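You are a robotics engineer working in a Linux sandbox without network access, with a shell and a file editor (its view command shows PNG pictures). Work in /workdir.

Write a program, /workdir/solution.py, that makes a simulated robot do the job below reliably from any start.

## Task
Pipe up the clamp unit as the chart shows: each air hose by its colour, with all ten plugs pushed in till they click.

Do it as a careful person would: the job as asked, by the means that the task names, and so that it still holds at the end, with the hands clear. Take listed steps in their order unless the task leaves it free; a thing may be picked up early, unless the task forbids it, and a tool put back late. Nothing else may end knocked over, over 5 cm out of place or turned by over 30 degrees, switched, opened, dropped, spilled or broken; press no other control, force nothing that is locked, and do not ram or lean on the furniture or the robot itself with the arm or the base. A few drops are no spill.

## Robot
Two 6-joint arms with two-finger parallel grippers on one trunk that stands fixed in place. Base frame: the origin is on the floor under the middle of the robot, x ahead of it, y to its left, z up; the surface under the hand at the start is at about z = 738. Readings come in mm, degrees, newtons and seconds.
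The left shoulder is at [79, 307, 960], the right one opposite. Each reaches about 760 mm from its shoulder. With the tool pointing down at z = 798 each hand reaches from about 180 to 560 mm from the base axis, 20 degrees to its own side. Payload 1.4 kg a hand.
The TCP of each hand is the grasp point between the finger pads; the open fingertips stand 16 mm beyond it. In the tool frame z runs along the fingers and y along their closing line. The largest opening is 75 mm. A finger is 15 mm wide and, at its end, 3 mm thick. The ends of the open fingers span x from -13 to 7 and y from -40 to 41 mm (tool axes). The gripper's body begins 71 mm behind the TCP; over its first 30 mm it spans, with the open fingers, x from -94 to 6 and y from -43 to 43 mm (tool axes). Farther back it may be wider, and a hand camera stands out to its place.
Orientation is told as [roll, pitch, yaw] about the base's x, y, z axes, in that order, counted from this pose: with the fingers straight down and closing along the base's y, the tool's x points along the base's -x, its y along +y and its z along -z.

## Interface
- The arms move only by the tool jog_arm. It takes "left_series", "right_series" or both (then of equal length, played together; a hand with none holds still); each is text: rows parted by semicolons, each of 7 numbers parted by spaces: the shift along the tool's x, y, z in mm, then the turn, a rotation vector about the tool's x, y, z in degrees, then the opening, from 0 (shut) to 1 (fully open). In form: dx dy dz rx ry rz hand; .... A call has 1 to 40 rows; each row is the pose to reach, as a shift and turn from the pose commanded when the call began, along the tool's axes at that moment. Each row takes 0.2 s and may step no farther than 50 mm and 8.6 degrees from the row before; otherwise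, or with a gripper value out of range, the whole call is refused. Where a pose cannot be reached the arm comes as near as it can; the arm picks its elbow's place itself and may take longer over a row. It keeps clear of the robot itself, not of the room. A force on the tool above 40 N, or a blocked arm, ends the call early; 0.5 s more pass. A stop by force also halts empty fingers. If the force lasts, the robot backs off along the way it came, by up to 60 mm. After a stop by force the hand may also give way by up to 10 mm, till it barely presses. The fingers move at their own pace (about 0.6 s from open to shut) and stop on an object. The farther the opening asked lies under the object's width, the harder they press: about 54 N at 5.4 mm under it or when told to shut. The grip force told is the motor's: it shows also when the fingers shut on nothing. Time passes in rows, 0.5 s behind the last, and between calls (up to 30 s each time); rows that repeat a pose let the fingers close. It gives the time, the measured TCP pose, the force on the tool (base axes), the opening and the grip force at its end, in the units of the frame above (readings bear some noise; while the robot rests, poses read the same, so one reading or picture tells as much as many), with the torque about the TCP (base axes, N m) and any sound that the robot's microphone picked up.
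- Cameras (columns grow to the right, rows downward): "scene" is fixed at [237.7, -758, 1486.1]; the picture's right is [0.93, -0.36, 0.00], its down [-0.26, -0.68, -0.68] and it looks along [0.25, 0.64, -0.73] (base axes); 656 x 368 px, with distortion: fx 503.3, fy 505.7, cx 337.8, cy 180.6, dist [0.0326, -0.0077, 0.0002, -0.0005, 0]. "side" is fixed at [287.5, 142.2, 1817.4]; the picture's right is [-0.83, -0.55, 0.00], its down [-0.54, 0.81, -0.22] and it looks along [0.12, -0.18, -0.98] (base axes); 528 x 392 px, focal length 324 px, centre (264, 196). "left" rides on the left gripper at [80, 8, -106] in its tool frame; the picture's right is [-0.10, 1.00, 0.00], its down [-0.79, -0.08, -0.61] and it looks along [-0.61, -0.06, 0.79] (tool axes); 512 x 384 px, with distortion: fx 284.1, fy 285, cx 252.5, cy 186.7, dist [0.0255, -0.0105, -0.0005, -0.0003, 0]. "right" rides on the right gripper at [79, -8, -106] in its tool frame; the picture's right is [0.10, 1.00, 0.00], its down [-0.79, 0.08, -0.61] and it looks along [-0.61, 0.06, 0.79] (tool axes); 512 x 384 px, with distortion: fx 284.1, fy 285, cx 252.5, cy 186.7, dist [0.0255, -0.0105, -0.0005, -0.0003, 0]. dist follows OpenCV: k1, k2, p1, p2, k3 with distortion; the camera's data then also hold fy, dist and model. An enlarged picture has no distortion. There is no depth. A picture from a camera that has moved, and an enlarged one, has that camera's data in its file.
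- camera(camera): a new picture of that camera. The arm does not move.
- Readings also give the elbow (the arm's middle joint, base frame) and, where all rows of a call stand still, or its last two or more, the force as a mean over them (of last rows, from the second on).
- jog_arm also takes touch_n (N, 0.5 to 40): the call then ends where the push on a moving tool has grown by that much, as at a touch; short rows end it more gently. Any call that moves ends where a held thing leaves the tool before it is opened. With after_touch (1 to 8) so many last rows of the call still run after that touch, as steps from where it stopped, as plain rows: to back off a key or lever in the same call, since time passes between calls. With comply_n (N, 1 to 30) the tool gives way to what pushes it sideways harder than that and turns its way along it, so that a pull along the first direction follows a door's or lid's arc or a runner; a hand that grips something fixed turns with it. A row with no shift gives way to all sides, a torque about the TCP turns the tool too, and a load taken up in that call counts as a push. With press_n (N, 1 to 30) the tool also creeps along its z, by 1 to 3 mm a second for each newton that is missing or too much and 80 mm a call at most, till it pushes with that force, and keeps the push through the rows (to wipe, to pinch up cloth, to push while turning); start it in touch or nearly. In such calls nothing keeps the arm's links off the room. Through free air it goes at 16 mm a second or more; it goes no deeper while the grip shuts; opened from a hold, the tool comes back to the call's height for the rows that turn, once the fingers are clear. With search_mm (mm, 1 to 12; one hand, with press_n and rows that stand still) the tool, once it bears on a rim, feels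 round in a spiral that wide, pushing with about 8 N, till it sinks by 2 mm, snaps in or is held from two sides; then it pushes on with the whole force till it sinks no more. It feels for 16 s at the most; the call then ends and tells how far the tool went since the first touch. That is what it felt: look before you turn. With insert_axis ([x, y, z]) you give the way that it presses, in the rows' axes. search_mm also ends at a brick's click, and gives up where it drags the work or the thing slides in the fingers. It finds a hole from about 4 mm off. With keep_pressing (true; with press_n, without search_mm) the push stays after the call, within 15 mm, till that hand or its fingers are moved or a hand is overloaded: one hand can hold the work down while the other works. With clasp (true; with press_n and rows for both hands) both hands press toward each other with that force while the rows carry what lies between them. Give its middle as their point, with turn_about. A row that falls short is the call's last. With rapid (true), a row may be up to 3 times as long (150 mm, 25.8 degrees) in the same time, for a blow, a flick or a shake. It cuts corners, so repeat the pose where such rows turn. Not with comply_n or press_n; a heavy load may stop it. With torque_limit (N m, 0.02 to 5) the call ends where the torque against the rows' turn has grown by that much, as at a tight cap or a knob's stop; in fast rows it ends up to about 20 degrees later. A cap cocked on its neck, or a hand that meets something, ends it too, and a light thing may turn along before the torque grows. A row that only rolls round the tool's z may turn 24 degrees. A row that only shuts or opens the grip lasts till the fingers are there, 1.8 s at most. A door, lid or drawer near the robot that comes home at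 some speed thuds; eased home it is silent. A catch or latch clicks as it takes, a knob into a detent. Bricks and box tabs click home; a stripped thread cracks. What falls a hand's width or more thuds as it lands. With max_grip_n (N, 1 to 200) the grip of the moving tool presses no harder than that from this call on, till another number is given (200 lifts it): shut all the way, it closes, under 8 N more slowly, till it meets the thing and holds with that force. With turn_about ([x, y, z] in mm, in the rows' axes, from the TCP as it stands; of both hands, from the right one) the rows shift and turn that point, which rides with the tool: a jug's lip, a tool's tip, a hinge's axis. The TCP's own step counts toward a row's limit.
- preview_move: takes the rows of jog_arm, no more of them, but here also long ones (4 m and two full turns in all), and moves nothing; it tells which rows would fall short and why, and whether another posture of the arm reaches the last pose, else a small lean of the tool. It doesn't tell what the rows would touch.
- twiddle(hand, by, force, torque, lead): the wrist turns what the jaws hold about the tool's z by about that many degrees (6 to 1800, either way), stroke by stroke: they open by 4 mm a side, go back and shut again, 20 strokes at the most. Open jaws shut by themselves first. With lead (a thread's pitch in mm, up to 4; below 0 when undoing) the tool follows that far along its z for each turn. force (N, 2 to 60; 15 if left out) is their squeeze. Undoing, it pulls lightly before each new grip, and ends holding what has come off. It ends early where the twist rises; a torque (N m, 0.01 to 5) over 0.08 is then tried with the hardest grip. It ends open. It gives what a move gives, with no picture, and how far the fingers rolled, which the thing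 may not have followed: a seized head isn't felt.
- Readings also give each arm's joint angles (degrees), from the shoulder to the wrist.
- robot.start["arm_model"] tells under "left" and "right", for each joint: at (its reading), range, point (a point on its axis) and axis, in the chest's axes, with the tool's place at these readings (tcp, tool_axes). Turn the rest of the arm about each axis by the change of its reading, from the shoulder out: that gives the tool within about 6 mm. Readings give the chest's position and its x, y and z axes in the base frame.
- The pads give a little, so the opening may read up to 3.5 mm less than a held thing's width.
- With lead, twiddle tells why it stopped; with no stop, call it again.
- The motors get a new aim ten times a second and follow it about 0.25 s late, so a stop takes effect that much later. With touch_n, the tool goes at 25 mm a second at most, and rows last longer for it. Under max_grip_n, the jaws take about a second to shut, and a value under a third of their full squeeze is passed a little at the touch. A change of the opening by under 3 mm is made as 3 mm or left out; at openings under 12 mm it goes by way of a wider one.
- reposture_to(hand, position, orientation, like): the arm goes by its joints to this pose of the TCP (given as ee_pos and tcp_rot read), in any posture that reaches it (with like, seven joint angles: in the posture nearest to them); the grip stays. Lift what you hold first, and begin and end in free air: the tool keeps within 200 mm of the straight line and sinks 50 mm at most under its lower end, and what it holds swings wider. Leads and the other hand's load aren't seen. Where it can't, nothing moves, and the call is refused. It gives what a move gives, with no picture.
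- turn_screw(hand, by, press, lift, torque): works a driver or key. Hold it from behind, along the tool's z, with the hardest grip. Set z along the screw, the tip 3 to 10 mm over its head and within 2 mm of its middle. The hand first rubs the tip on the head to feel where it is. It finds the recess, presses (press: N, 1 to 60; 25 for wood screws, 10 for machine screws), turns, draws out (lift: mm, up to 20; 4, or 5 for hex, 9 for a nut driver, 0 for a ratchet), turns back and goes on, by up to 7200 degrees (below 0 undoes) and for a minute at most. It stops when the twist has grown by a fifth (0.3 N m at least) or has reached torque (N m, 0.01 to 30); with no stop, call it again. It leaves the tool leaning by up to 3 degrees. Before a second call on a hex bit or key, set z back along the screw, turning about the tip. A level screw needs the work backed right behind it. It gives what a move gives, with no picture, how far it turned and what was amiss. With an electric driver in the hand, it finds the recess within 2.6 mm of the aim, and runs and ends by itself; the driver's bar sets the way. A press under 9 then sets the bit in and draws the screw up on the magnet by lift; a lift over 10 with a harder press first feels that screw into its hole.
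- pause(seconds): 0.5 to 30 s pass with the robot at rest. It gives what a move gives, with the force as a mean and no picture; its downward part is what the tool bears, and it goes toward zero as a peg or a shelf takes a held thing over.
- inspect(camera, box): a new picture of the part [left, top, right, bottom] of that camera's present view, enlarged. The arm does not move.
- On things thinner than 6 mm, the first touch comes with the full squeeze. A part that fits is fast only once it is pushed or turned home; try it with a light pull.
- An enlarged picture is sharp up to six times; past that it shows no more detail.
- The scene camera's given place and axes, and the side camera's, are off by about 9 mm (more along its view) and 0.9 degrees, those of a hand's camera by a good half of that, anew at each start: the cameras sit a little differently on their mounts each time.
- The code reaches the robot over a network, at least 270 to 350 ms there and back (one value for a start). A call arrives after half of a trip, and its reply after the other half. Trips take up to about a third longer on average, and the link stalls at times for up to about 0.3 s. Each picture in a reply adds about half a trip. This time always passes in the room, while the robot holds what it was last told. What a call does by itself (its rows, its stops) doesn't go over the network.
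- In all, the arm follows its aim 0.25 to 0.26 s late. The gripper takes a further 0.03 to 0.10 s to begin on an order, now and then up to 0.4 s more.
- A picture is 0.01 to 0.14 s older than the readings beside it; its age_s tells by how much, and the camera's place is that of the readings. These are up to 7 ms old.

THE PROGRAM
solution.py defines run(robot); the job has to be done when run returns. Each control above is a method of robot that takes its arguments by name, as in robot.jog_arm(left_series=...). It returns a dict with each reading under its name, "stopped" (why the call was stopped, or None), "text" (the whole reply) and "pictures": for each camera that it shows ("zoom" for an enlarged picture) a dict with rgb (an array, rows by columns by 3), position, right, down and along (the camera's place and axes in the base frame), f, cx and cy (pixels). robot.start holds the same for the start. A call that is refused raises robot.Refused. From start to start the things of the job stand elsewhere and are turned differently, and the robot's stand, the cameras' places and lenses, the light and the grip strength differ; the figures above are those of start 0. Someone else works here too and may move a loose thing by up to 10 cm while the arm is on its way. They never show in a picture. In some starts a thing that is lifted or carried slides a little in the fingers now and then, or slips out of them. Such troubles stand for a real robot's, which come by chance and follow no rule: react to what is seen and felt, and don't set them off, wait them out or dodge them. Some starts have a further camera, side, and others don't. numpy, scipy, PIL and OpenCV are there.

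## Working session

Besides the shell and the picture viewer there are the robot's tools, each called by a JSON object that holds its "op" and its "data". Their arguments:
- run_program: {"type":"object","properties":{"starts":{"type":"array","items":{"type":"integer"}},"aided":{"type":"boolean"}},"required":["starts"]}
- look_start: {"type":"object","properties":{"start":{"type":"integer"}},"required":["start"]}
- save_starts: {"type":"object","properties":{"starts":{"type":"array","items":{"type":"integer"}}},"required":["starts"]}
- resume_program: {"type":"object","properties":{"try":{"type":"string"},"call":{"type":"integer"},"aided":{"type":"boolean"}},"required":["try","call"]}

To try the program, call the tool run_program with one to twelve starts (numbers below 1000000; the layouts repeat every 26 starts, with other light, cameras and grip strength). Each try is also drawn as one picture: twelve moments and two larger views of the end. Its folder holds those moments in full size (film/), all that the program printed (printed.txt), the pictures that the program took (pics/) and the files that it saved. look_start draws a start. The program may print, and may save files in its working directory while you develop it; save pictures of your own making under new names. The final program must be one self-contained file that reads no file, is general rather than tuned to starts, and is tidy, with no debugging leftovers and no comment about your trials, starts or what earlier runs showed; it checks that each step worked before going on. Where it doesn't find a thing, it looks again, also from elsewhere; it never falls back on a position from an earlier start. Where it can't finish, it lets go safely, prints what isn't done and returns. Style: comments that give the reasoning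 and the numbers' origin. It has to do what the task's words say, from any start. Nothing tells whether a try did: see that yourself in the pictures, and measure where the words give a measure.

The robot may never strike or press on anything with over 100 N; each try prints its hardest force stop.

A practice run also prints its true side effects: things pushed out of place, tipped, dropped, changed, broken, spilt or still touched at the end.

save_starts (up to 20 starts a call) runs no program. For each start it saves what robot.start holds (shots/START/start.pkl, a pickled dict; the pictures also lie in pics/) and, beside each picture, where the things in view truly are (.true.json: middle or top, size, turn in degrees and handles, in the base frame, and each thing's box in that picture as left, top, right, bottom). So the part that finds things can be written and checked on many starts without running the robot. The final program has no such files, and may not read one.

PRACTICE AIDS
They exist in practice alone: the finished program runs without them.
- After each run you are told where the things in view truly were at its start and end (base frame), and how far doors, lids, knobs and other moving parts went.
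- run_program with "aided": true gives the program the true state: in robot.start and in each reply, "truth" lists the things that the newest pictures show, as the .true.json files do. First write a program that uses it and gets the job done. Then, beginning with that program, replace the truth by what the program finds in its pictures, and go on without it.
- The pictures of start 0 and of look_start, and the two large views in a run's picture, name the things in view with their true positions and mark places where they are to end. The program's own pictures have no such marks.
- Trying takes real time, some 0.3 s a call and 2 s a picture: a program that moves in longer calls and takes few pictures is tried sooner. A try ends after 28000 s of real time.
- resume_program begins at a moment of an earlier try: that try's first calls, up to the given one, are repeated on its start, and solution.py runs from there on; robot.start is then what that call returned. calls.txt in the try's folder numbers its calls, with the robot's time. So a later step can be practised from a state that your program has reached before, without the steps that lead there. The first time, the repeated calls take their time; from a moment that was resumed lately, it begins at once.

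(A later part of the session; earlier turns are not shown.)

```bash
cd /workdir; cat src/h_job.py | head -460
```

```text
# ---------------------------------------------------------------------------
# The job.
# ---------------------------------------------------------------------------
# An arm waits folded up: over its own shoulder, swung outwards or swung inwards.
PARKINGS = np.array([[25, -50, 122, 80, 90, 0], [-80, -25, 112, 65, 90, 0], [25, -25, 112, 65, 90, 0]], float)
LOOKOUTS = np.array([(190, -170, 10), (190, 170, 10), (190, 0, 10), (90, 330, 10), (90, -330, 10), (0, 0, 10)], float)


def is_parked(arm):
    return abs(arm.q - PARKINGS).max(1).min() < 5


class Job:
    def __init__(self, robot):
        self.robot, self.sounds = robot, set()
        self.arms = [Arm(robot, side, self.sounds) for side in ("left", "right")]
        self.fixed = [name for name in ("scene", "side") if name in robot.start["pictures"]]
        self.watchers = []                          # the fixed cameras, once posed in the unit's frame
        self.loose = {colour: [] for colour in CHART}
        self.curves = {}                            # of the hoses whose two ends are known
        self.burdens = {}                           # for each lying hose, those that lie on it
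        self.seated = set()
        self.held = None                            # the plug in hand, in the tool frame
        self.mouth = None                           # where the hand's camera has the port that this plug is going to
        self.tries = collections.Counter()          # steps since a plug last went in, by kind and colour
        self.setbacks = []                          # arm, place and side of what has gone wrong

    # ----- Moving about -----

    def ends(self, colour):
        return [seated_plug(colour, port) for port in CHART[colour] if port in self.seated] + self.loose[colour]

    def anchor(self, colour):
        """A port in which this hose already sits, or None."""
        return next((port for port in CHART[colour] if port in self.seated), None)

    def obstacles(self, arm, target=None):
        """All that the arm should keep clear of, but for the plug that it is after or is setting in."""
        hard, arches, strangers, own = [], [], [], []
        for colour in CHART:
            ends, curve = self.ends(colour), self.curves.get(colour, np.zeros((0, 3)))
            soft = own if target is not None and target.colour == colour else strangers
            for plug in ends:
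                if plug not in self.loose[colour]:  # next to a seated plug the hose hardly gives way
                    hard += [plug_balls(plug), as_balls(plug.at(HOSE_END + np.array([8, 18])), HOSE_RADIUS)]
                elif plug is not target:
                    soft.append(plug_balls(plug))
            if not self.anchor(colour):             # a lying hose sags between its plugs, or can be pressed down
                soft.append(as_balls(np.c_[curve[:, :2], np.maximum(curve[:, 2] - 5, HOSE_RADIUS)], HOSE_RADIUS))
            elif soft is own:
                curve = curve if target in ends else hose_curve(ends[0], target)
                soft.append(as_balls(curve[norm(curve - target.p) > 60], HOSE_RADIUS))
            else:                                   # the top of an arch is known to about 15 mm only
                soft.append(np.c_[curve, np.interp(curve[:, 2], (70, 170), (HOSE_RADIUS + 1, 15))])
                arches += list(curve) if colour in self.finished() else []
        return Obstacles(arm, self.arms[arm is self.arms[0]], hard, arches, strangers, own,
                         target and self.anchor(target.colour), self.setbacks)

    def go(self, arm, q, load=None, extra_cost=None, pace=1.0):
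        if is_parked(arm):
            arm.resync()                            # a stop of the other arm may have reset this one's command
        path = self.obstacles(arm).path(arm.q, q, max(arm.opening, arm.width), load, extra_cost)
        if not arm.move(path, pace):
            raise Caught("the %s arm was stopped on its way" % arm.side)

    def withdraw(self, arm):
        """Feel a way out from among the arches, in steps too short to pull hard at one."""
        for _ in range(5):
            obstacles, start = self.obstacles(arm), arm.pose()[0]
            hard, _, arches = obstacles.gaps(arm.q, arm.width)
            q, way = obstacles.step_out(arm.width) if hard < 3 or arches < 15 else (None, None)
            if q is None:
                return
            if not arm.move([q], 0.3) or norm(arm.pose()[0] - arm.model.tool(q)[0]) > 20:
                self.setbacks.append((arm, start, way))

    def park(self, arm):
        """Fold the arm up where it hides least of the work from the fixed cameras."""
        x, y = grid(range(-30, 331, 40), range(-300, 301, 50))
        work = arm.model.origin + np.c_[x, y] @ arm.model.axes.T[:2]
        centres, radii = arm_balls(arm, PARKINGS, 0.0)
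        hidden = 0.01 * np.arange(len(PARKINGS))
        for name in self.fixed:
            eye = self.robot.start["pictures"][name]["position"]
            hidden += (norm(np.cross((centres - eye)[:, None], unit(work - eye)[:, None])) < radii + 10).any(2).mean(1)
        if abs(arm.q - PARKINGS[hidden.argmin()]).max() > 5:
            self.withdraw(arm)
            self.go(arm, PARKINGS[hidden.argmin()])

    # ----- Finding the unit -----

    def glance(self):
        """Tell the arms roughly where the unit is, if a fixed camera can make it out."""
        for name in self.fixed:
            whole = Camera(self.robot, name).photo()
            posed = find_unit(whole, Calibration.MIDDLE[2])
            if posed:
                for arm in self.arms:
                    arm.model.place_unit(whole, posed)
                return

    def search_unit(self, arm):
        """Look for the unit from high up: first where it is thought to be, then all over the table."""
        model = arm.model
        places = [np.array([30, -60 * arm.sign, BLOCK_TOP]), np.array([30, -170 * arm.sign, BLOCK_TOP])]
        places += [model.to_unit(model.MIDDLE + [x, -arm.sign * y, 0]) for y in (0, 250, -200) for x in (50, -70)]
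        for place in places:
            q, sight = viewpoints(self.obstacles(arm), place, (340, 400, 460))
            if len(q) == 0:
                continue
            cost = angle_between(sight, -UP) + 0.2 * abs(q - arm.q).max(1) - 4 * count_marks(arm, q)
            with contextlib.suppress(Trouble):
                self.go(arm, q[cost.argmin()])
            view = arm.photo()
            in_base = view.moved(model.origin + model.axes @ view.p, model.axes @ view.R)
            posed = find_unit(in_base, model.MIDDLE[2])
            sighting = posed and sight_marks(posed, 4)
            if sighting:
                for each in self.arms:
                    if not each.model.sightings:
                        each.model.place_unit(in_base, posed)
                model.add(arm.q, *sighting)
                return True
        return False

    def calibrate(self, arm):
        """View the unit from postures as unlike as can be, which tells the joints' errors apart."""
        if not self.search_unit(arm):
            return
        obstacles = self.obstacles(arm)
        options = np.vstack([viewpoints(obstacles, np.array([20, y, BLOCK_TOP]), (240, 310))[0] for y in (-100, 0, 100)])
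        options = options[(obstacles.gaps(options, 10.0)[0] > 50) & (count_marks(arm, options) >= 9)]
        chosen = [arm.q]
        for _ in range(min(8, len(options))):
            apart = norm((options[:, None] - chosen) * [1.5, 1.5, 1.5, 1, 1, 0.6]).min(1)
            chosen.append(options[apart.argmax()])
        del chosen[0]
        while chosen:
            with contextlib.suppress(Trouble):      # wherever the arm has got to, the view is of use
                self.go(arm, chosen.pop(int(np.argmin(abs(np.array(chosen) - arm.q).max(1)))))
            sighting = sight_marks(arm.photo(), 20)
            if sighting:
                arm.model.add(arm.q, *sighting)

    def pose_watcher(self, name, model):
        """A fixed camera posed in the unit's frame: roughly by an arm's calibration, then on the marks that it shows."""
        camera, level = Camera(self.robot, name), model.LEAN.T @ model.axes
        camera.p, camera.R = (camera.p - model.origin) @ level, level.T @ camera.R
        view = line_up(camera.photo(MARKS, 150))
        sightings = [sighting for reach in (6, 12, 20) if (sighting := sight_marks(view, reach))]
        view, marks, _ = max(sightings, key=lambda sighting: len(sighting[1]), default=(view, [], []))
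        camera.p, camera.R, camera.marks_seen = view.p, view.R, len(marks)
        return camera

    def prepare(self):
        for arm in self.arms:
            arm.opening = 0                         # shut fingers hide least of the picture
            self.park(arm)
        self.glance()
        for arm in sorted(self.arms, key=lambda arm: arm.sign * arm.model.origin[1]):
            self.calibrate(arm)
            self.park(arm)
        self.workers = [arm for arm in self.arms if len(arm.model.sightings) >= 4]
        if not self.workers:
            raise Trouble("the clamp unit is not found")
        watchers = [self.pose_watcher(name, self.workers[0].model) for name in self.fixed]
        self.watchers = sorted(watchers, key=lambda camera: -min(camera.marks_seen, 16))     # a free, steep view first

    # ----- Finding the plugs -----

    def missing(self, colours):
        return [colour for colour in colours if len(self.ends(colour)) < 2]

    def bend(self, colour):
        """Guess how the hose runs, if both its ends are known."""
        self.curves.pop(colour, None)
        if not self.missing([colour]):
            self.curves[colour] = hose_curve(*self.ends(colour))

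    def note(self, plug):
        """Keep the best fits of this colour, one for each place."""
        if any(norm(plug.p - seated_plug(plug.colour, port).p) < 16 for port in self.seated):
            return
        kept = []
        for each in sorted(self.loose[plug.colour] + [plug], key=lambda each: -each.score):
            if all(norm(each.p - better.p) > 40 for better in kept):
                kept.append(each)
        self.loose[plug.colour] = kept[:2 - len(self.seated & set(CHART[plug.colour]))]

    def measure(self, eye, plug, expected=True):
        """The plug as a new picture shows it. It has no score where the fit has merely hit on the hose's other plug."""
        view = eye.photo(plug.p, 80)
        found = measure(view, plug.colour, plug if expected else None) or Plug(plug.colour, plug.p, plug.R)
        for other in self.ends(plug.colour):
            if port_of(other) not in (None, port_of(plug)) and off_line(view, found, other) < 16:
                found.score *= found.score > 0.75 and norm(found.p - other.p) > 60
        # A free end is often seen end on, with its collar hidden. From afar its place then tells more of its lean.
        anchor = self.anchor(plug.colour)
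        if anchor and found.score < 0.65 and view.p[2] > 220 and not port_of(found):
            end = spot_end(view, plug.colour, anchor)
            if end and (found.score < end.score or off_line(view, end, found) > 10
                        or angle_between(end.axis, found.axis) > 25):
                return end
        return found

    def scan(self, eye, colours, place, span):
        """Spot plugs round this place, and measure each in an enlarged picture of its own."""
        wide = eye.photo(place, span)
        for colour in colours:
            end = self.anchor(colour) and spot_end(wide, colour, self.anchor(colour))
            for rough in [end] if end else spot_plugs(wide, colour, 5)[:3]:
                known = [plug for plug in self.ends(colour) if plug.score > 0.72 or port_of(plug)]
                if rough.score < 0.5 or any(off_line(wide, rough, plug) < 14 for plug in known):
                    continue
                plug = self.measure(eye, rough, expected=rough is end)
                if plug.score > 0.52:
                    self.note(plug)

    def seen_open(self, port):
        return any(is_open(watcher.photo(port_top(port), 70), port) for watcher in self.watchers[:1])

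    def confirm(self, plug):
        """The plug as the fixed cameras now see it. If they do not, it may just be hidden: then it is kept in doubt."""
        if port_of(plug):
            return Plug(plug.colour, plug.p, plug.R, 1.0 - self.seen_open(port_of(plug)))
        for watcher in self.watchers:
            found = self.measure(watcher, plug)
            if found.score > 0.55:
                return plug if off_line(watcher, plug, found) < 5 and found.score < min(0.75, plug.score) else found
        return Plug(plug.colour, plug.p, plug.R, min(plug.score, 0.5))

    def doubtful(self, colours):
        return [colour for colour in colours
                if self.missing([colour]) or any(plug.score < 0.6 for plug in self.loose[colour])]

    def survey(self, wanted):
        """Bring plugs and hoses up to date by the fixed cameras. The hands help to look for the wanted colours."""
        for colour in CHART:
            before, self.loose[colour] = self.loose[colour], []
            for plug in map(self.confirm, before):
                if plug.score > 0:                  # a mere guess has no score
                    self.note(plug)
        for place, watcher in itertools.product(LOOKOUTS[:5], self.watchers):
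            if self.doubtful(CHART):
                self.scan(watcher, self.doubtful(CHART), place, 300)
        self.search(wanted)
        for colour in CHART:
            self.bend(colour)
        lying = [colour for colour in CHART if len(self.loose[colour]) == 2 and not self.standing(colour)]
        self.burdens = {colour: [] for colour in CHART}
        if lying and self.watchers:
            view = self.watchers[0].photo(np.vstack([self.curves[colour] for colour in lying]), 100)
            self.curves.update({colour: trace_hose(view, colour, self.curves[colour]) for colour in lying})
            for lower, upper in itertools.permutations(lying, 2):
                if lies_under(view, lower, *((*self.loose[each], self.curves[each]) for each in (lower, upper))):
                    self.burdens[lower].append(upper)

    def search(self, colours):
        """Look for missing plugs with the hand cameras, from a new place each time."""
        used, known = [np.zeros(3)], [plug.at(150) * [1, 1, 0] for colour in self.missing(colours)
                                      for plug in self.ends(colour)]
        places = LOOKOUTS[np.argsort(norm(LOOKOUTS - [150, 0, 0] - known[0]))] if known else LOOKOUTS
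        for place in [*places, *places[:3]]:
            if not self.missing(colours):
                break
            for arm in sorted(self.workers, key=lambda arm: norm(arm.model.shoulder() - place)):
                self.park(self.arms[arm is self.arms[0]])
                q, sight = viewpoints(self.obstacles(arm), place, (300, 380))
                if len(q):
                    eyes = arm.model.camera(q)[0]
                    repeat = np.maximum(0, 200 - norm(eyes[:, None] - used).min(1))
                    k = (abs(angle_between(sight, -UP) - 30) + 0.2 * abs(q - arm.q).max(1) + 0.4 * repeat).argmin()
                    used.append(eyes[k])
                    arm.opening = 0
                    self.go(arm, q[k])
                    self.scan(arm, self.doubtful(colours), place, 330)
                    break

    # ----- Taking a plug -----

    def holds(self, colour, port, extra_cost=0):
        """The least cost of setting a plug into this port, and for each arm the holds, with what they cost beyond it."""
        holds, costs = [ideal_hold(colour, slant) for slant in SLANTS], []
        for arm in self.workers:
            obstacles = self.obstacles(arm, seated_plug(colour, port))
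            # A hose is best begun by an arm that can set its free end down near the other port.
            far = max(0, norm(port_top(CHART[colour][0]) - arm.model.shoulder()) - 520) * (not obstacles.anchor)
            costs.append([setting(obstacles, hold, port) + extra_cost + far / 3 + abs(slant - 56) / 2
                          for slant, hold in zip(SLANTS, holds)])
        least = min(np.min(costs), 2 * IMPOSSIBLE)
        return least, {arm: list(zip(holds, np.array(each) - least)) for arm, each in zip(self.workers, costs)}

    def finished(self):
        return frozenset(colour for colour in CHART if set(CHART[colour]) <= self.seated)

    def open_port(self, colour):
        """The port into which this hose is to go next."""
        ports = [port for port in CHART[colour] if port not in self.seated]
        return ports[0] if len(ports) == 1 else self.beginning(colour, self.finished())[1]

    def standing(self, colour):
        """Plugs that stand in a port without counting as home. No other end of their hose may be lifted."""
        return [plug for plug in self.loose[colour] if port_of(plug)]

    def grasps(self, colour):
        port = self.open_port(colour)
        extra_cost = 0 if self.anchor(colour) else self.landings(colour, port)[1]
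        for arm, holds in self.holds(colour, port, extra_cost)[1].items():
            for plug in self.standing(colour) or self.loose[colour]:
                yield Grasp(self.obstacles(arm, plug), plug, holds, port)

    def lanes(self, colour):
        """The least cost of the next port; places and axes for its plug; the costs of lying there and of going on."""
        port = self.open_port(colour)
        least, holds = self.holds(colour, port)
        surroundings = [self.obstacles(arm, seated_plug(colour, port)).without_own() for arm in self.workers]
        places, axes, crowded = lanes(surroundings[0])
        # A free end springs up to 20 degrees out of the direction in which it is laid.
        costs = [[ease_of_taking(each, holds[each.arm], port, places, axes @ turn(spring * UP), crowded)
                  for each in surroundings] for spring in ((0, 18, -18) if self.anchor(colour) else (0,))]
        return least, places, axes, crowded, np.min(costs, 1).clip(0, IMPOSSIBLE).mean(0)

    def once_begun(self, colour, port):
        """The job as it will stand with the first plug of this hose in this port."""
        then = copy.copy(self)
        then.seated, then.loose = self.seated | {port}, {**self.loose, colour: []}
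        return then

    def once_done(self, colours):
        """The job with these hoses fitted and no others about."""
        then = copy.copy(self)
        then.seated = {port for colour in colours for port in CHART[colour]}
        then.loose = {colour: [] for colour in CHART}
        then.curves = {colour: hose_curve(*then.ends(colour)) for colour in colours}
        return then

    def landings(self, colour, port):
        """The least cost of finishing a hose once it is begun at this port. Then, for the hand on each of the
        port's SIDES, what it costs beyond that and the way in which the free end is best set down."""
        then = self.once_begun(colour, port)
        least, places, _, crowded, costs = then.lanes(colour)
        ways = unit((places - port_top(port)) * [1, 1, 0])
        detour = angle_between(ways, port_top(then.open_port(colour)) - port_top(port))
        # The end comes down some 10 degrees off the aim. From a bad lane it can be shifted, from beyond them all hardly.
        shifted = crowded + 120 + (costs + 2 * angle_between(ways[:, None], ways)).min(1)
        costs = np.pad(np.minimum(costs, shifted), 6, constant_values=costs.min() + 400)
        costs = blur(costs, 2).ravel()[6:-6] + detour / 3
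        # The hose runs between the fingers, which turn it at least 120 degrees away from the hand.
        costs = costs + np.maximum(0, 120 - angle_between(SIDES[:, None], ways)) ** 2 / 5
        return least + costs.min(), costs.min(1) - costs.min(), ways[costs.argmin(1)]

    def targets(self, colour, aside=False):
        """Places, axes and costs for laying down a held plug: so that the hose is easy to take, or else just aside."""
        _, places, axes, crowded, costs = self.lanes(colour)
        costs = np.minimum(costs, crowded + places[:, 0] / 4 + (100 + costs / 4) * (not aside)) + 2 * crowded * aside
        best = np.argsort(costs)[:200]
        places, axes, costs = places[best], axes[best], costs[best]
        if self.anchor(colour):
            return places, axes, costs
        # Either end may be the one that is easy to take, but the end that is not held comes to lie less exactly.
        return np.r_[places, places + SPAN * axes], np.r_[axes, -axes], np.r_[costs, costs + 30]

    def shifts(self, colour, aside=False):
        """Ways to lay the hose down afresh. A begun hose curves away from its plug, so it is taken nearer to that."""
        targets = self.targets(colour, aside)
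        pinches = HOSE_PINCHES[:3] + PLUG_PINCHES if self.anchor(colour) else HOSE_PINCHES + PLUG_PINCHES[:1]
        for family in (pinches, BACK_PINCHES):
            shifts = [Shift(self.obstacles(arm, plug), plug, family, targets)
                      for arm in self.workers for plug in self.loose[colour]]
            yield from shifts
            if min(shift.cost for shift in shifts) < targets[2].min() + 50:
                break

    def rakes(self, colour):
        if len(self.loose[colour]) == 2:
            others = [self.curves[each] for each in CHART if each != colour and len(self.loose[each]) == 2]
            yield from (Rake(self.obstacles(arm, self.loose[colour][0]).without_own(), colour, self.curves[colour], others) for arm in self.workers)

    def options(self, colour):
        """Kinds of step that get on with this hose: for each a cost, and the steps, which are planned only if need be."""
        def shifting(each):
            return (30 if self.anchor(each) else 60) + 120 * len(self.burdens[each]) + 60 * self.tries[Shift, each]

        if self.anchor(colour) and not self.standing(colour):
            yield 480 - 70 * (self.tries[Shift, colour] + self.tries[Grasp, colour]), [Restart(colour)]
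        if self.loose[colour]:
            yield 250 * len(self.burdens[colour]), self.grasps(colour)
        if self.loose[colour] and not self.standing(colour):
            yield shifting(colour), self.shifts(colour)
            yield shifting(colour) + 90 + 60 * self.tries[Rake, colour], self.rakes(colour)
        for upper in self.burdens[colour]:
            yield shifting(upper) + 20, self.shifts(upper, aside=True)

    @functools.cache
    def beginning(self, colour, done):
        """The least cost of fitting this hose next after those that are done, and the port at which to begin.

        That is the manifold's if at all possible, for from there the free end comes to rest within easy reach."""
        then, options = self.once_done(done), []
        for port in CHART[colour][::-1]:
            later, extra_cost, _ = then.landings(colour, port)
            options.append((then.holds(colour, port, extra_cost)[0] + later + 100 * len(options), port))
            if options[0][0] < 200:
                break
        return min(options)

    @functools.cache
    def fetching(self, colour, done):
        """A cost for getting at this hose where it lies, past the arches of those that are done."""
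        others = frozenset(CHART) - {colour}
        if len(self.loose[colour]) < 2 or done != others and self.fetching(colour, others) == 0:
            return 0
        then, cost = self.once_done(done), IMPOSSIBLE
        for pinches, arm, plug in itertools.product((HOSE_PINCHES, BACK_PINCHES), self.workers, self.loose[colour]):
            cost = min(cost, pinching(then.obstacles(arm), plug, pinches).cost)
            if cost < 50:
                return 0
        return min(cost, *(150 + Rake(then.obstacles(arm), colour, self.curves[colour], []).cost for arm in self.workers))

    def crowding(self, colour, done):
        """The least cost of getting at all the hoses and open ports, if this hose comes next after those that are done."""
        rest = [self.crowding(each, done | {colour}) for each in CHART if each not in done | {colour}]
        return self.beginning(colour, done)[0] + self.fetching(colour, done) / 2 + min(rest, default=0)

    def choose(self):
        """The cheapest next step. A begun hose is finished first; a new one should not wall in other ports."""
        done = self.finished()
        ranks = {colour: 0 if self.anchor(colour) or self.standing(colour) else 500 + 3 * self.crowding(colour, done)
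                 for colour in CHART if colour not in done}
        kinds = [(rank + cost, steps) for colour, rank in ranks.items() for cost, steps in self.options(colour)]
        least, best = np.inf, None
        for cost, steps in sorted(kinds, key=lambda kind: kind[0]):
            for step in steps if cost < least else ():
                if step.cost < IMPOSSIBLE and cost + step.cost < least:
                    least, best = cost + step.cost, step
        return best

    def fetch(self, rake):
        arm = rake.arm
        self.park(self.arms[arm is self.arms[0]])
        arm.opening = 0
        self.go(arm, rake.q[0])
        # Some 2 N keep the fingertips on the table, however the soft arm hangs.
        stroke = rake.q[1:-1] + push_lead(arm, rake.q[1:-1], GRIP_POINT, -2 * UP)
        if not (arm.move(stroke[:1], 0.2) and arm.move([*stroke[1:], rake.q[-1]], 0.25)):
            raise Trouble("the %s arm was stopped while it drew the %s hose" % (arm.side, rake.colour))

    def look_closely(self, arm, plug):
        """Measure a loose plug anew with the hand's camera. If it is gone, look round for it."""
        found = self.measure(arm, plug)
        if found.score < 0.48:
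            if not port_of(plug):
                self.loose[plug.colour].remove(plug)
                self.scan(arm, [plug.colour], plug.p, 260)
                self.bend(plug.colour)
            raise Trouble("the %s plug is not seen where it was" % plug.colour)
        moved = norm(found.at(HOSE_END) - plug.at(HOSE_END)) > 15
        plug.p, plug.R, plug.score = found.p, found.R, found.score
        if moved or self.anchor(plug.colour):
            self.bend(plug.colour)
```

```bash
cd /workdir; sed -n 461,883p src/h_job.py
```

```text
    def approach(self, grasp):
        """Bring the open hand near the plug. Gives the grasp as planned anew from there."""
        arm, plug = grasp.arm, grasp.plug
        self.park(self.arms[arm is self.arms[0]])
        arm.opening = grasp.opening
        for _ in range(3):
            self.go(arm, grasp.above)
            self.look_closely(arm, plug)
            grasp = Grasp(self.obstacles(arm, plug), plug, grasp.holds, grasp.port, arm.q)
            if grasp.cost > IMPOSSIBLE:
                raise Trouble("the %s plug cannot be taken as it lies" % plug.colour)
            arm.opening = grasp.opening
            if abs(grasp.above - arm.q).max() < 12 and norm(arm.model.tool(grasp.above)[0] - arm.pose()[0]) < 14:
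                break
        arm.move([grasp.q + 0.4 * (grasp.above - grasp.q)], 0.15)
        return grasp

    def take(self, grasp):
        """Steer the fingers round the plug, or round the hose behind it, by eye, and shut them."""
        arm, plug, axes = grasp.arm, grasp.plug, grasp.arm.model.tool(grasp.q)[1]
        pinch = grip_height(grasp.hold) > NECK
        # The depth between the pads matters most; across them, the fingers centre the plug.
        gauges = block_diag((axes @ grasp.hold.R).T / np.c_[[1.5, 3, 2 if grasp.port else 4]], np.eye(3) / 3)
        for tries in range(8):
            self.look_closely(arm, plug)
            p, R = arm.pose()
            if lies_flat(plug):
                plug.R = frame_round(plug.axis * [1, 1, 0], plug.R[:, 0])
            spot = (plug.at(grip_height(grasp.hold)) - p) @ R
            miss = np.r_[R @ (spot - grasp.spot), turn_vector(axes @ R.T)]
            flees = norm(plug.p - grasp.place) > 12                     # the hand pushes it along: now or never
            if abs(gauges[:3] @ miss).max() < (3 if flees else 1 + tries / 4):
                break
            if flees or norm(miss[:3]) > 35 or tries == 7:
                raise Trouble("the fingers do not get round the %s plug" % plug.colour)
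            if abs(spot[1]) > 6.5 or tries == 3:    # a finger would come down on it or sticks: line up from outside
                miss[:3] += 14 * way_out(axes)
            arm.steer(grasp.spot, miss, gauges)
        # Fingers that stand on the table have to follow it down as they shut. A hose is not to be crushed.
        lead = push_lead(arm, arm.q, GRIP_POINT, -1.5 * UP) * (grasp.grounded or pinch and lies_flat(plug))
        arm.grip(0, lead, max_grip_n=20 if pinch else 200)
        self.held = grasp.hold
        if pinch and arm.width < 1.5:
            raise Trouble("the fingers have missed the %s hose" % plug.colour)
        if not pinch:
            self.check_hold(arm)

    def peeling(self, arm, q):
        """Postures on the arc that lifts a hose from q on, until it hangs free or, if begun, passes over the arches."""
        obstacles = self.obstacles(arm)
        p, R = arm.model.tool(q)
        along = R @ self.held.axis * [1, 1, 0]
        if self.anchor(self.held.colour):
            return [obstacles.nearly(p + on * along + up * UP, R, self.strain) for on, up in ((10, 50), (100, 140))]
        tip = np.zeros(3)
        if norm(along) < 0.3:                       # from an upright plug the hose might fall on the hand or the unit
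            along, tip = heading(0), 55 * unit(np.cross(UP, R[:, 2]))
        return [obstacles.nearly(p + on * along + up * UP, turn(share * tip) @ R)
                for on, up, share in ((5, 80, 0), (45, 190, 0.5), (110, 300, 1))]

    def lay_down(self, arm, q):
        """Bring the held end of a hose down to this posture, so that the hose comes to lie straight."""
        held, way = self.held, self.peeling(arm, q)[::-1]
        self.go(arm, way[0], plug_balls(held), self.strain, 0.4)
        if not arm.move([*way[1:], q], 0.3) or arm.pose()[0][2] > arm.model.tool(q)[0][2] + 30:
            raise Trouble("the %s hose could not be laid down" % held.colour)
        plug = held.out_of(*arm.pose())
        self.loose[held.colour] = [Plug(held.colour, plug.p, plug.R)]

    def put_down(self, grasp, targets):
        """Lay the hose in hand at the best of the targets that the arm gets to, or else back where it was taken."""
        arm = grasp.arm
        for _ in range(3):
            cost, q = laying(self.obstacles(arm, grasp.plug), grasp, self.held, *targets)
            if cost > IMPOSSIBLE:
                break
            try:
                return self.lay_down(arm, q)
            except Caught:
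                raise
            except Trouble as trouble:
                print(trouble)
                plug = self.held.out_of(*arm.model.tool(q))
                self.setbacks += 2 * [(arm, plug.p, plug.R[:, 0])]
        return self.lay_down(arm, grasp.q + 0.1 * (grasp.above - grasp.q))

    def pull_out(self, arm):
        """Draw the held plug out of the port in which it may stand, no harder than it takes."""
        if port_of(self.held.out_of(*arm.pose())):
            self.lift(arm, 50)
        for k, force in enumerate(range(10, 35, 4)):
            if not port_of(self.held.out_of(*arm.pose())):
                return
            self.press(arm, -force, 0.4 * (-1) ** k)
        self.press(arm, 0)
        raise Caught("the %s plug sticks in its port" % self.held.colour)

    def raise_hose(self, arm, high):
        """Lift what has been taken: a little, or clear of all other hoses."""
        colour = self.held.colour
        self.pull_out(arm)
        self.loose[colour] = []
        self.bend(colour)
        way = self.peeling(arm, arm.q)
        for part in (way[:1], way[1:])[:1 + high]:  # held fast, the hand pulls with a newton for some 6 mm
            if not arm.move(part, 0.3) or norm(arm.pose()[0] - arm.model.tool(part[-1])[0]) > 33:
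                raise Caught("the %s hose does not come up" % colour)
        if arm.width < 1.5:
            raise Trouble("the fingers have lost the %s hose" % colour)

    def strain(self, places, axes):
        """A cost for tool poses on the way, which keeps a begun hose slack and a hanging one clear of the unit."""
        hold = self.held
        plugs, directions, anchor = places + axes @ hold.p, axes @ hold.axis, self.anchor(hold.colour)
        cost = 30 * np.minimum(0, directions[..., 2]) ** 2
        if anchor:
            way = seated_plug(hold.colour, anchor).at(HOSE_END + 30) - plugs - (HOSE_END + 30) * directions
            apart = angle_between(np.cross(directions, -axes[..., 2]), np.cross(directions, way))
            return cost + np.maximum(0, norm(way) - 180) ** 2 / 50 + np.maximum(0, berth(hold) + 15 - apart) ** 2 / 50
        end = plugs + hanging_end(directions)       # from an upright plug it might swing round to any side
        over = np.maximum(0, UNIT_EDGE - end[..., 0])
        return (cost + np.maximum(0, 25 - angle_between(directions, UP)) / 2
                + (over ** 2 + np.maximum(0, 10 + np.minimum(over, 70) - end[..., 2]) ** 2) / 500)

    def lifting(self, places, axes):
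        """A cost for tool poses that take the weight off the hose's free end."""
        end = places + axes @ self.held.p + hanging_end(axes @ self.held.axis)
        return np.maximum(0, 100 + end[..., 2]) ** 2 / 300

    def lift(self, arm, height):
        p, R = arm.pose()
        q = arm.model.joints(p + height * UP, R)
        if not in_range(q, 1):                      # at the end of its reach the shoulder alone has to do
            q = arm.q + np.eye(6)[1] * height / arm.sweeps(GRIP_POINT)[1, 2]
        arm.move([q], 0.25)

    def check_hold(self, arm, ahead=0.0):
        """Measure the plug in the fingers anew. Gives the picture, which also shows that many mm ahead of its tip."""
        def prior(p, axis):
            return np.concatenate([(p - held.p) / [4, 2, 4], (axis - held.axis) / [0.2, 0.04, 0.2]], -1)

        held = self.held
        if not 12 < arm.width < 19:
            raise Trouble("the fingers do not hold the %s plug: they are %.1f mm apart" % (held.colour, arm.width))
        view = arm.photo(held.out_of(*arm.pose()).at(-4 - ahead / 2), 48 + ahead)
        found = refit(view.moved(arm.model.camera_place, arm.model.camera_axes), held, prior)
        if found.score > min(0.55, max(0.4, held.score - 0.1)):         # else a hose hangs in front of the camera
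            self.held = found
        return view

    # ----- Setting it in -----

    def choose_side(self, grasp, extra_cost):
        """Which of the SIDES of the port the hand is to lie on, for the plug as it is held."""
        held, port = self.held, grasp.port
        obstacles = self.obstacles(grasp.arm, seated_plug(held.colour, port))
        wound = winding(obstacles, held, (grasp.place, grasp.axis, grasp.side), (port_top(port), UP, SIDES))
        cost = np.where(wound < IMPOSSIBLE, setting(obstacles, held, port) + wound + extra_cost, np.inf)
        if np.isinf(cost.min()) or ((FINGER_CORNERS - held.p) @ held.axis).min() < COLLAR:
            raise Trouble("the %s plug cannot be set in as it is held" % held.colour)
        return cost.argmin()

    def carry(self, arm, port, side):
        """Bring the held plug over the port."""
        held = self.held
        over = over_port(arm, held, port, side)
        self.go(arm, over, plug_balls(held), self.strain if self.anchor(held.colour) else self.lifting, 0.35)
        if norm(arm.pose()[0] - arm.model.tool(over)[0]) > 30:
            raise Trouble("the %s hose holds the hand back" % held.colour)

    def land(self, arm, port, side, way):
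        """Bring the first plug of a hose over the port, and in passing set the free end down that way from it.

        Each hose has a curl of its own. If that takes the end to where it is hard to get at, aim off and try again."""
        held, colour, foot = self.held, self.held.colour, port_top(port) * [1, 1, 0]
        obstacles, over = self.obstacles(arm, seated_plug(colour, port)), over_port(arm, held, port, side)
        _, places, _, crowded, costs = self.once_begun(colour, port).lanes(colour)
        goal, aim, way_back = foot + LANDING * way, way, []
        beside = goal[0] < UNIT_EDGE
        for _ in range(3):
            # The end has to bear on the table before the plug is turned upright, or the hose would swing round.
            low = leaning(obstacles, held, foot + 135 * aim - 135 * UP, aim, over)
            high = leaning(obstacles, held, foot + (LANDING - 20) * aim + (10 + PORT_TOP * beside) * UP, aim, low)
            self.loose[colour] = []
            for q, extra_cost in (*way_back, (high, self.strain), (low, self.lifting)):
                self.go(arm, q, plug_balls(held), extra_cost, 0.35)
            self.loose[colour] = [landed_plug(colour, port, goal)]
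            self.carry(arm, port, side)
            sightings = (spot_end(eye.photo(goal, 450), colour, port) for eye in self.watchers + [arm] * int(beside))
            end = next(filter(None, sightings), None)
            if end:
                got, wanted = ((costs - crowded)[norm(places - place).argmin()] for place in (end.p, goal))
                astray = angle_between((places - foot) * [1, 1, 0], (end.p - foot) * [1, 1, 0]).min() > 8
                miss = bearing(end.p - foot, way) * (astray or got > wanted + 400)
            else:                                   # beside the unit, an end that is not seen hangs over the table's edge
                miss = 35 * np.sign(way[1]) * beside
            if abs(miss) < 12:
                return
            aim, way_back = turn(-np.clip(0.8 * miss, -45, 45) * UP) @ aim, [(low, None), (high, None)]

    def sight_port(self, arm, port):
        """Measure plug and port in one picture. Gives the way from the tip to the port's mouth."""
        gap = self.held.out_of(*arm.pose()).at(TIP)[2] - PORT_TOP
        view = self.check_hold(arm, max(gap + 14, 4))
        mouth, found = find_port(view, self.mouth)
        if found > 0.5:                             # across the line of sight, a picture beats the calibration
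            sight, offset = unit(mouth - view.p), mouth - port_top(port)
            self.mouth = port_top(port) + (offset - offset @ sight * sight) * [1, 1, 0.5]
        return (mouth if found > 0.35 else self.mouth) - self.held.out_of(*arm.pose()).at(TIP)

    def aim(self, arm, port, offset):
        """Steer the arc on which the shoulder lowers the tip through the port's mouth, with the plug upright.

        Gives the shoulder's turn that puts the tip 3 mm deep."""
        for tries in range(9):
            miss = self.sight_port(arm, port) + offset
            miss = np.r_[miss, np.degrees(np.cross(arm.pose()[1] @ self.held.axis, UP))]
            fall = arm.sweeps(self.held.at(TIP))[1]
            off_arc = np.eye(6) - np.outer(fall / fall[2], np.eye(6)[2])
            gauges = np.vstack([off_arc[:2] / 0.6, off_arc[3:5] / 1.5, np.eye(6)[2] / 5])
            errors = norm((gauges[:4] @ miss).reshape(2, 2)) / [1, 1.3]
            if errors.max() < 1 + (tries / 6) ** 2 and -20 < miss[2] < -1:
                return (miss[2] - 3) / fall[2]
            if tries > 2 and norm(miss[:3] + 6 * UP) > 14:
                break
            arm.steer(self.held.at(TIP), miss + 6 * fall / fall[2], gauges)
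        raise Trouble("something keeps the %s plug from port %s" % (self.held.colour, port))

    def enter(self, arm, port, side):
        """Set the nipple into the port. One joint alone lowers it, whose arc friction cannot bend."""
        self.check_hold(arm)
        self.mouth = port_top(port)
        for ahead, aside in ((0, 0), (0, 0), (1.3, 0), (-1.3, 0), (0, 1), (0, -1), (2.5, 0), (-2.5, 0)):
            hover = arm.model.joints(*tool_for(self.held, self.mouth + (9 - TIP) * UP, UP, side))
            if not in_range(hover, 0.5) or abs(hover - arm.q).max() > 30:
                raise Trouble("the %s plug has turned too far in the fingers" % self.held.colour)
            arm.move([hover], 0.15)
            drop = self.aim(arm, port, ahead * side + aside * np.cross(UP, side) - 0.7 * UP)
            arm.creep(np.eye(6)[1] * drop, free=False)
            for force in (4, 8):                    # the mouth is a funnel, some 2 mm wide and deep
                self.press(arm, force)
                miss = self.sight_port(arm, port)
                if miss[2] > 2 and norm(miss[:2]) < 4:
                    return
                if miss[2] < 0.5 or norm(miss[:2]) > 2.5:
                    break
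        raise Trouble("the %s plug did not find port %s" % (self.held.colour, port))

    def press(self, arm, force, rock=0.0):
        """Bear down on the plug with this force, as straight as the room allows, and rock it sideways (in N m)."""
        for askance in np.linspace(0, 0.24, 13):
            lead, room = bear_down(arm, arm.q, self.held, force, askance)
            if room > 7:
                break
        _, R, _, axes = forward(arm.sign, arm.q)
        sway = rock * np.clip(room / 14, 0, 1) * axes @ unit(R[:, 2] * [1, 1, 0]) / STIFFNESS
        commands = arm.q + lead + np.outer(np.linspace(-1, 1, 7 if rock else 4), sway)
        excess = overreach(arm, arm.q, commands).max()
        if excess > 1.4 or room < -2:
            return False
        if excess < 1:
            return arm.play(arm.spaced(commands, 0.4))
        return arm.play(arm.spaced([commands[-2], arm.q + 0.8 * lead / excess]))    # too short to count as blocked

    def push(self, arm, port):
        """Push ever harder until the plug snaps in, then ease off so that the arm does not spring.

        Friction in the wrist can hold the plug askew, so that it binds: a stubborn one is rocked."""
        self.sounds.discard("snap")
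        refusals = 0
        for k, force in enumerate((8, 12, 16, 19, 21, 23, 25, 27, 29, 31, 34)):
            refusals += not self.press(arm, force, 0.4 * (-1) ** k * (force > 20))
            if "snap" in self.sounds or refusals == 3:
                break
        if force < 20:                              # the latch takes up to 3 mm before the plug is home
            self.press(arm, 19)
        for share in (0.35, 0.1, 0):
            self.press(arm, share * force)
        depth = self.sight_port(arm, port)[2]       # 13 mm when it is home
        if depth < (9.5 if "snap" in self.sounds else 12):
            raise Trouble("the %s plug did not click in port %s" % (self.held.colour, port))

    def set_in(self, grasp):
        """Take the held plug to its port and push it home, from another side if need be."""
        arm, colour, port = grasp.arm, grasp.colour, grasp.port
        _, extra_cost, ways = (0, 0, None) if self.anchor(colour) else self.landings(colour, port)
        self.choose_side(grasp, extra_cost)         # a hold that is of no use is best given up before the lift
        self.raise_hose(arm, high=ways is not None)
        for _ in range(3):
            self.check_hold(arm)
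            k = self.choose_side(grasp, extra_cost)
            try:
                if ways is None or self.loose[colour]:
                    self.carry(arm, port, SIDES[k])
                else:
                    self.land(arm, port, SIDES[k], ways[k])
                self.enter(arm, port, SIDES[k])
                self.push(arm, port)
                self.seated.add(port)
                return
            except Trouble as trouble:
                self.setbacks.append((arm, port_top(port), SIDES[k]))
                if isinstance(trouble, Caught):
                    raise
                print(trouble)
                self.pull_out(arm)
        raise Trouble("the %s plug does not go into port %s" % (colour, port))

    def let_go(self, arm):
        """Open the fingers and draw them off the plug."""
        arm.grip(max(arm.opening, arm.width + 15))
        p, R = arm.pose()
        ways = unit(np.array([-R[:, 2] + 0.3 * UP, way_out(R), UP]))
        q = arm.model.joints(p + 45 * ways, np.tile(R, (3, 1, 1)))
        cost = self.obstacles(arm).unease(q, OPENING) + [0, 10, 40]
        if np.isfinite(cost.min()):
            arm.move([q[cost.argmin()]], 0.3)

    def handle(self, grasp, targets=None):
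        """Take a hose and set its plug in. If it has no port to go to, or fails to, lay it down for a better start."""
        arm, colour, attempt = grasp.arm, grasp.colour, (grasp.arm, grasp.place, grasp.side)
        try:
            grasp = self.approach(grasp)
            self.take(grasp)
            if grasp.port:
                self.set_in(grasp)
            else:
                self.raise_hose(arm, high=True)
                self.put_down(grasp, targets)
        except Trouble as trouble:
            print(trouble)
            self.setbacks.append(attempt)
            lifted = self.held and arm.width > 1.5 and grasp.plug not in self.loose[colour]
            if lifted and grasp.port and not isinstance(trouble, Caught):
                self.loose[colour] = []
                self.put_down(grasp, self.targets(colour))
        finally:
            if self.held and port_of(self.held.out_of(*arm.pose())):
                self.note(self.held.out_of(*arm.pose()))
            self.held = None
            self.bend(colour)
            self.let_go(arm)

    def step(self, option):
        colour = option.colour
        self.tries[type(option), colour] += 1
        if isinstance(option, Grasp):
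            print("taking the %s hose to port %s with the %s arm" % (colour, option.port, option.arm.side))
            self.handle(option)
        elif isinstance(option, Shift):
            print("shifting the %s hose with the %s arm" % (colour, option.arm.side))
            self.handle(option.grasp, option.targets)
        elif isinstance(option, Rake):
            print("drawing the %s hose nearer with the %s arm" % (colour, option.arm.side))
            self.setbacks.append((option.arm, option.place, option.side))   # counts if the hose stays put
            self.fetch(option)
        else:
            print("beginning the %s hose afresh" % colour)
            self.strike_off(colour, self.anchor(colour))

    def strike_off(self, colour, port):
        """From now on this plug counts as a loose one that stands in its port."""
        self.seated.remove(port)
        self.loose[colour].append(seated_plug(colour, port))
        self.tries.clear()

    def check_seats(self):
        """Strike off each port that a fixed camera sees empty, or whose plug it sees standing high."""
        for colour in CHART:
            for port in self.seated & set(CHART[colour]):
                views = [watcher.photo(port_top(port) + 10 * UP, 70) for watcher in self.watchers if watcher.marks_seen]
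                if any(is_open(view, port) for view in views) or stands_high(views, seated_plug(colour, port)):
                    print("the %s plug has come out of port %s" % (colour, port))
                    self.strike_off(colour, port)

    def work(self):
        """Look, choose and act, until all plugs are in or 24 rounds in a row have got no farther."""
        self.prepare()
        wanted, most, idle = list(CHART), 0, 0
        while idle < 24:
            try:
                for arm in self.arms:
                    self.park(arm)
                if "pop" in self.sounds or len(self.seated) == len(PORTS):
                    self.sounds.clear()
                    self.check_seats()
                if len(self.seated) == len(PORTS):
                    return
                self.survey(wanted)
                option = self.choose()
                wanted = [option.colour] if option else list(CHART)
                if option is None:
                    idle += 3
                    del self.setbacks[::2]          # what has failed once is now worth another try
                    raise Trouble("no plug is found within reach")
                self.step(option)
            except Trouble as trouble:
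                print(trouble)
            idle += 1
            if len(self.seated) > most:
                most, idle = len(self.seated), 0
                self.tries.clear()
                self.fetching.cache_clear()

    def finish(self):
        for arm in self.arms:
            try:
                self.park(arm)
            except Trouble as trouble:
                print(trouble)
        left = ["%s into %s" % (colour, port) for colour in CHART for port in CHART[colour] if port not in self.seated]
        print("not done: " + ", ".join(left) if left else "all ten plugs have clicked in")


def run(robot):
    job = Job(robot)
    try:
        job.work()
    except Trouble as trouble:
        print(trouble)
    finally:
        job.finish()
```

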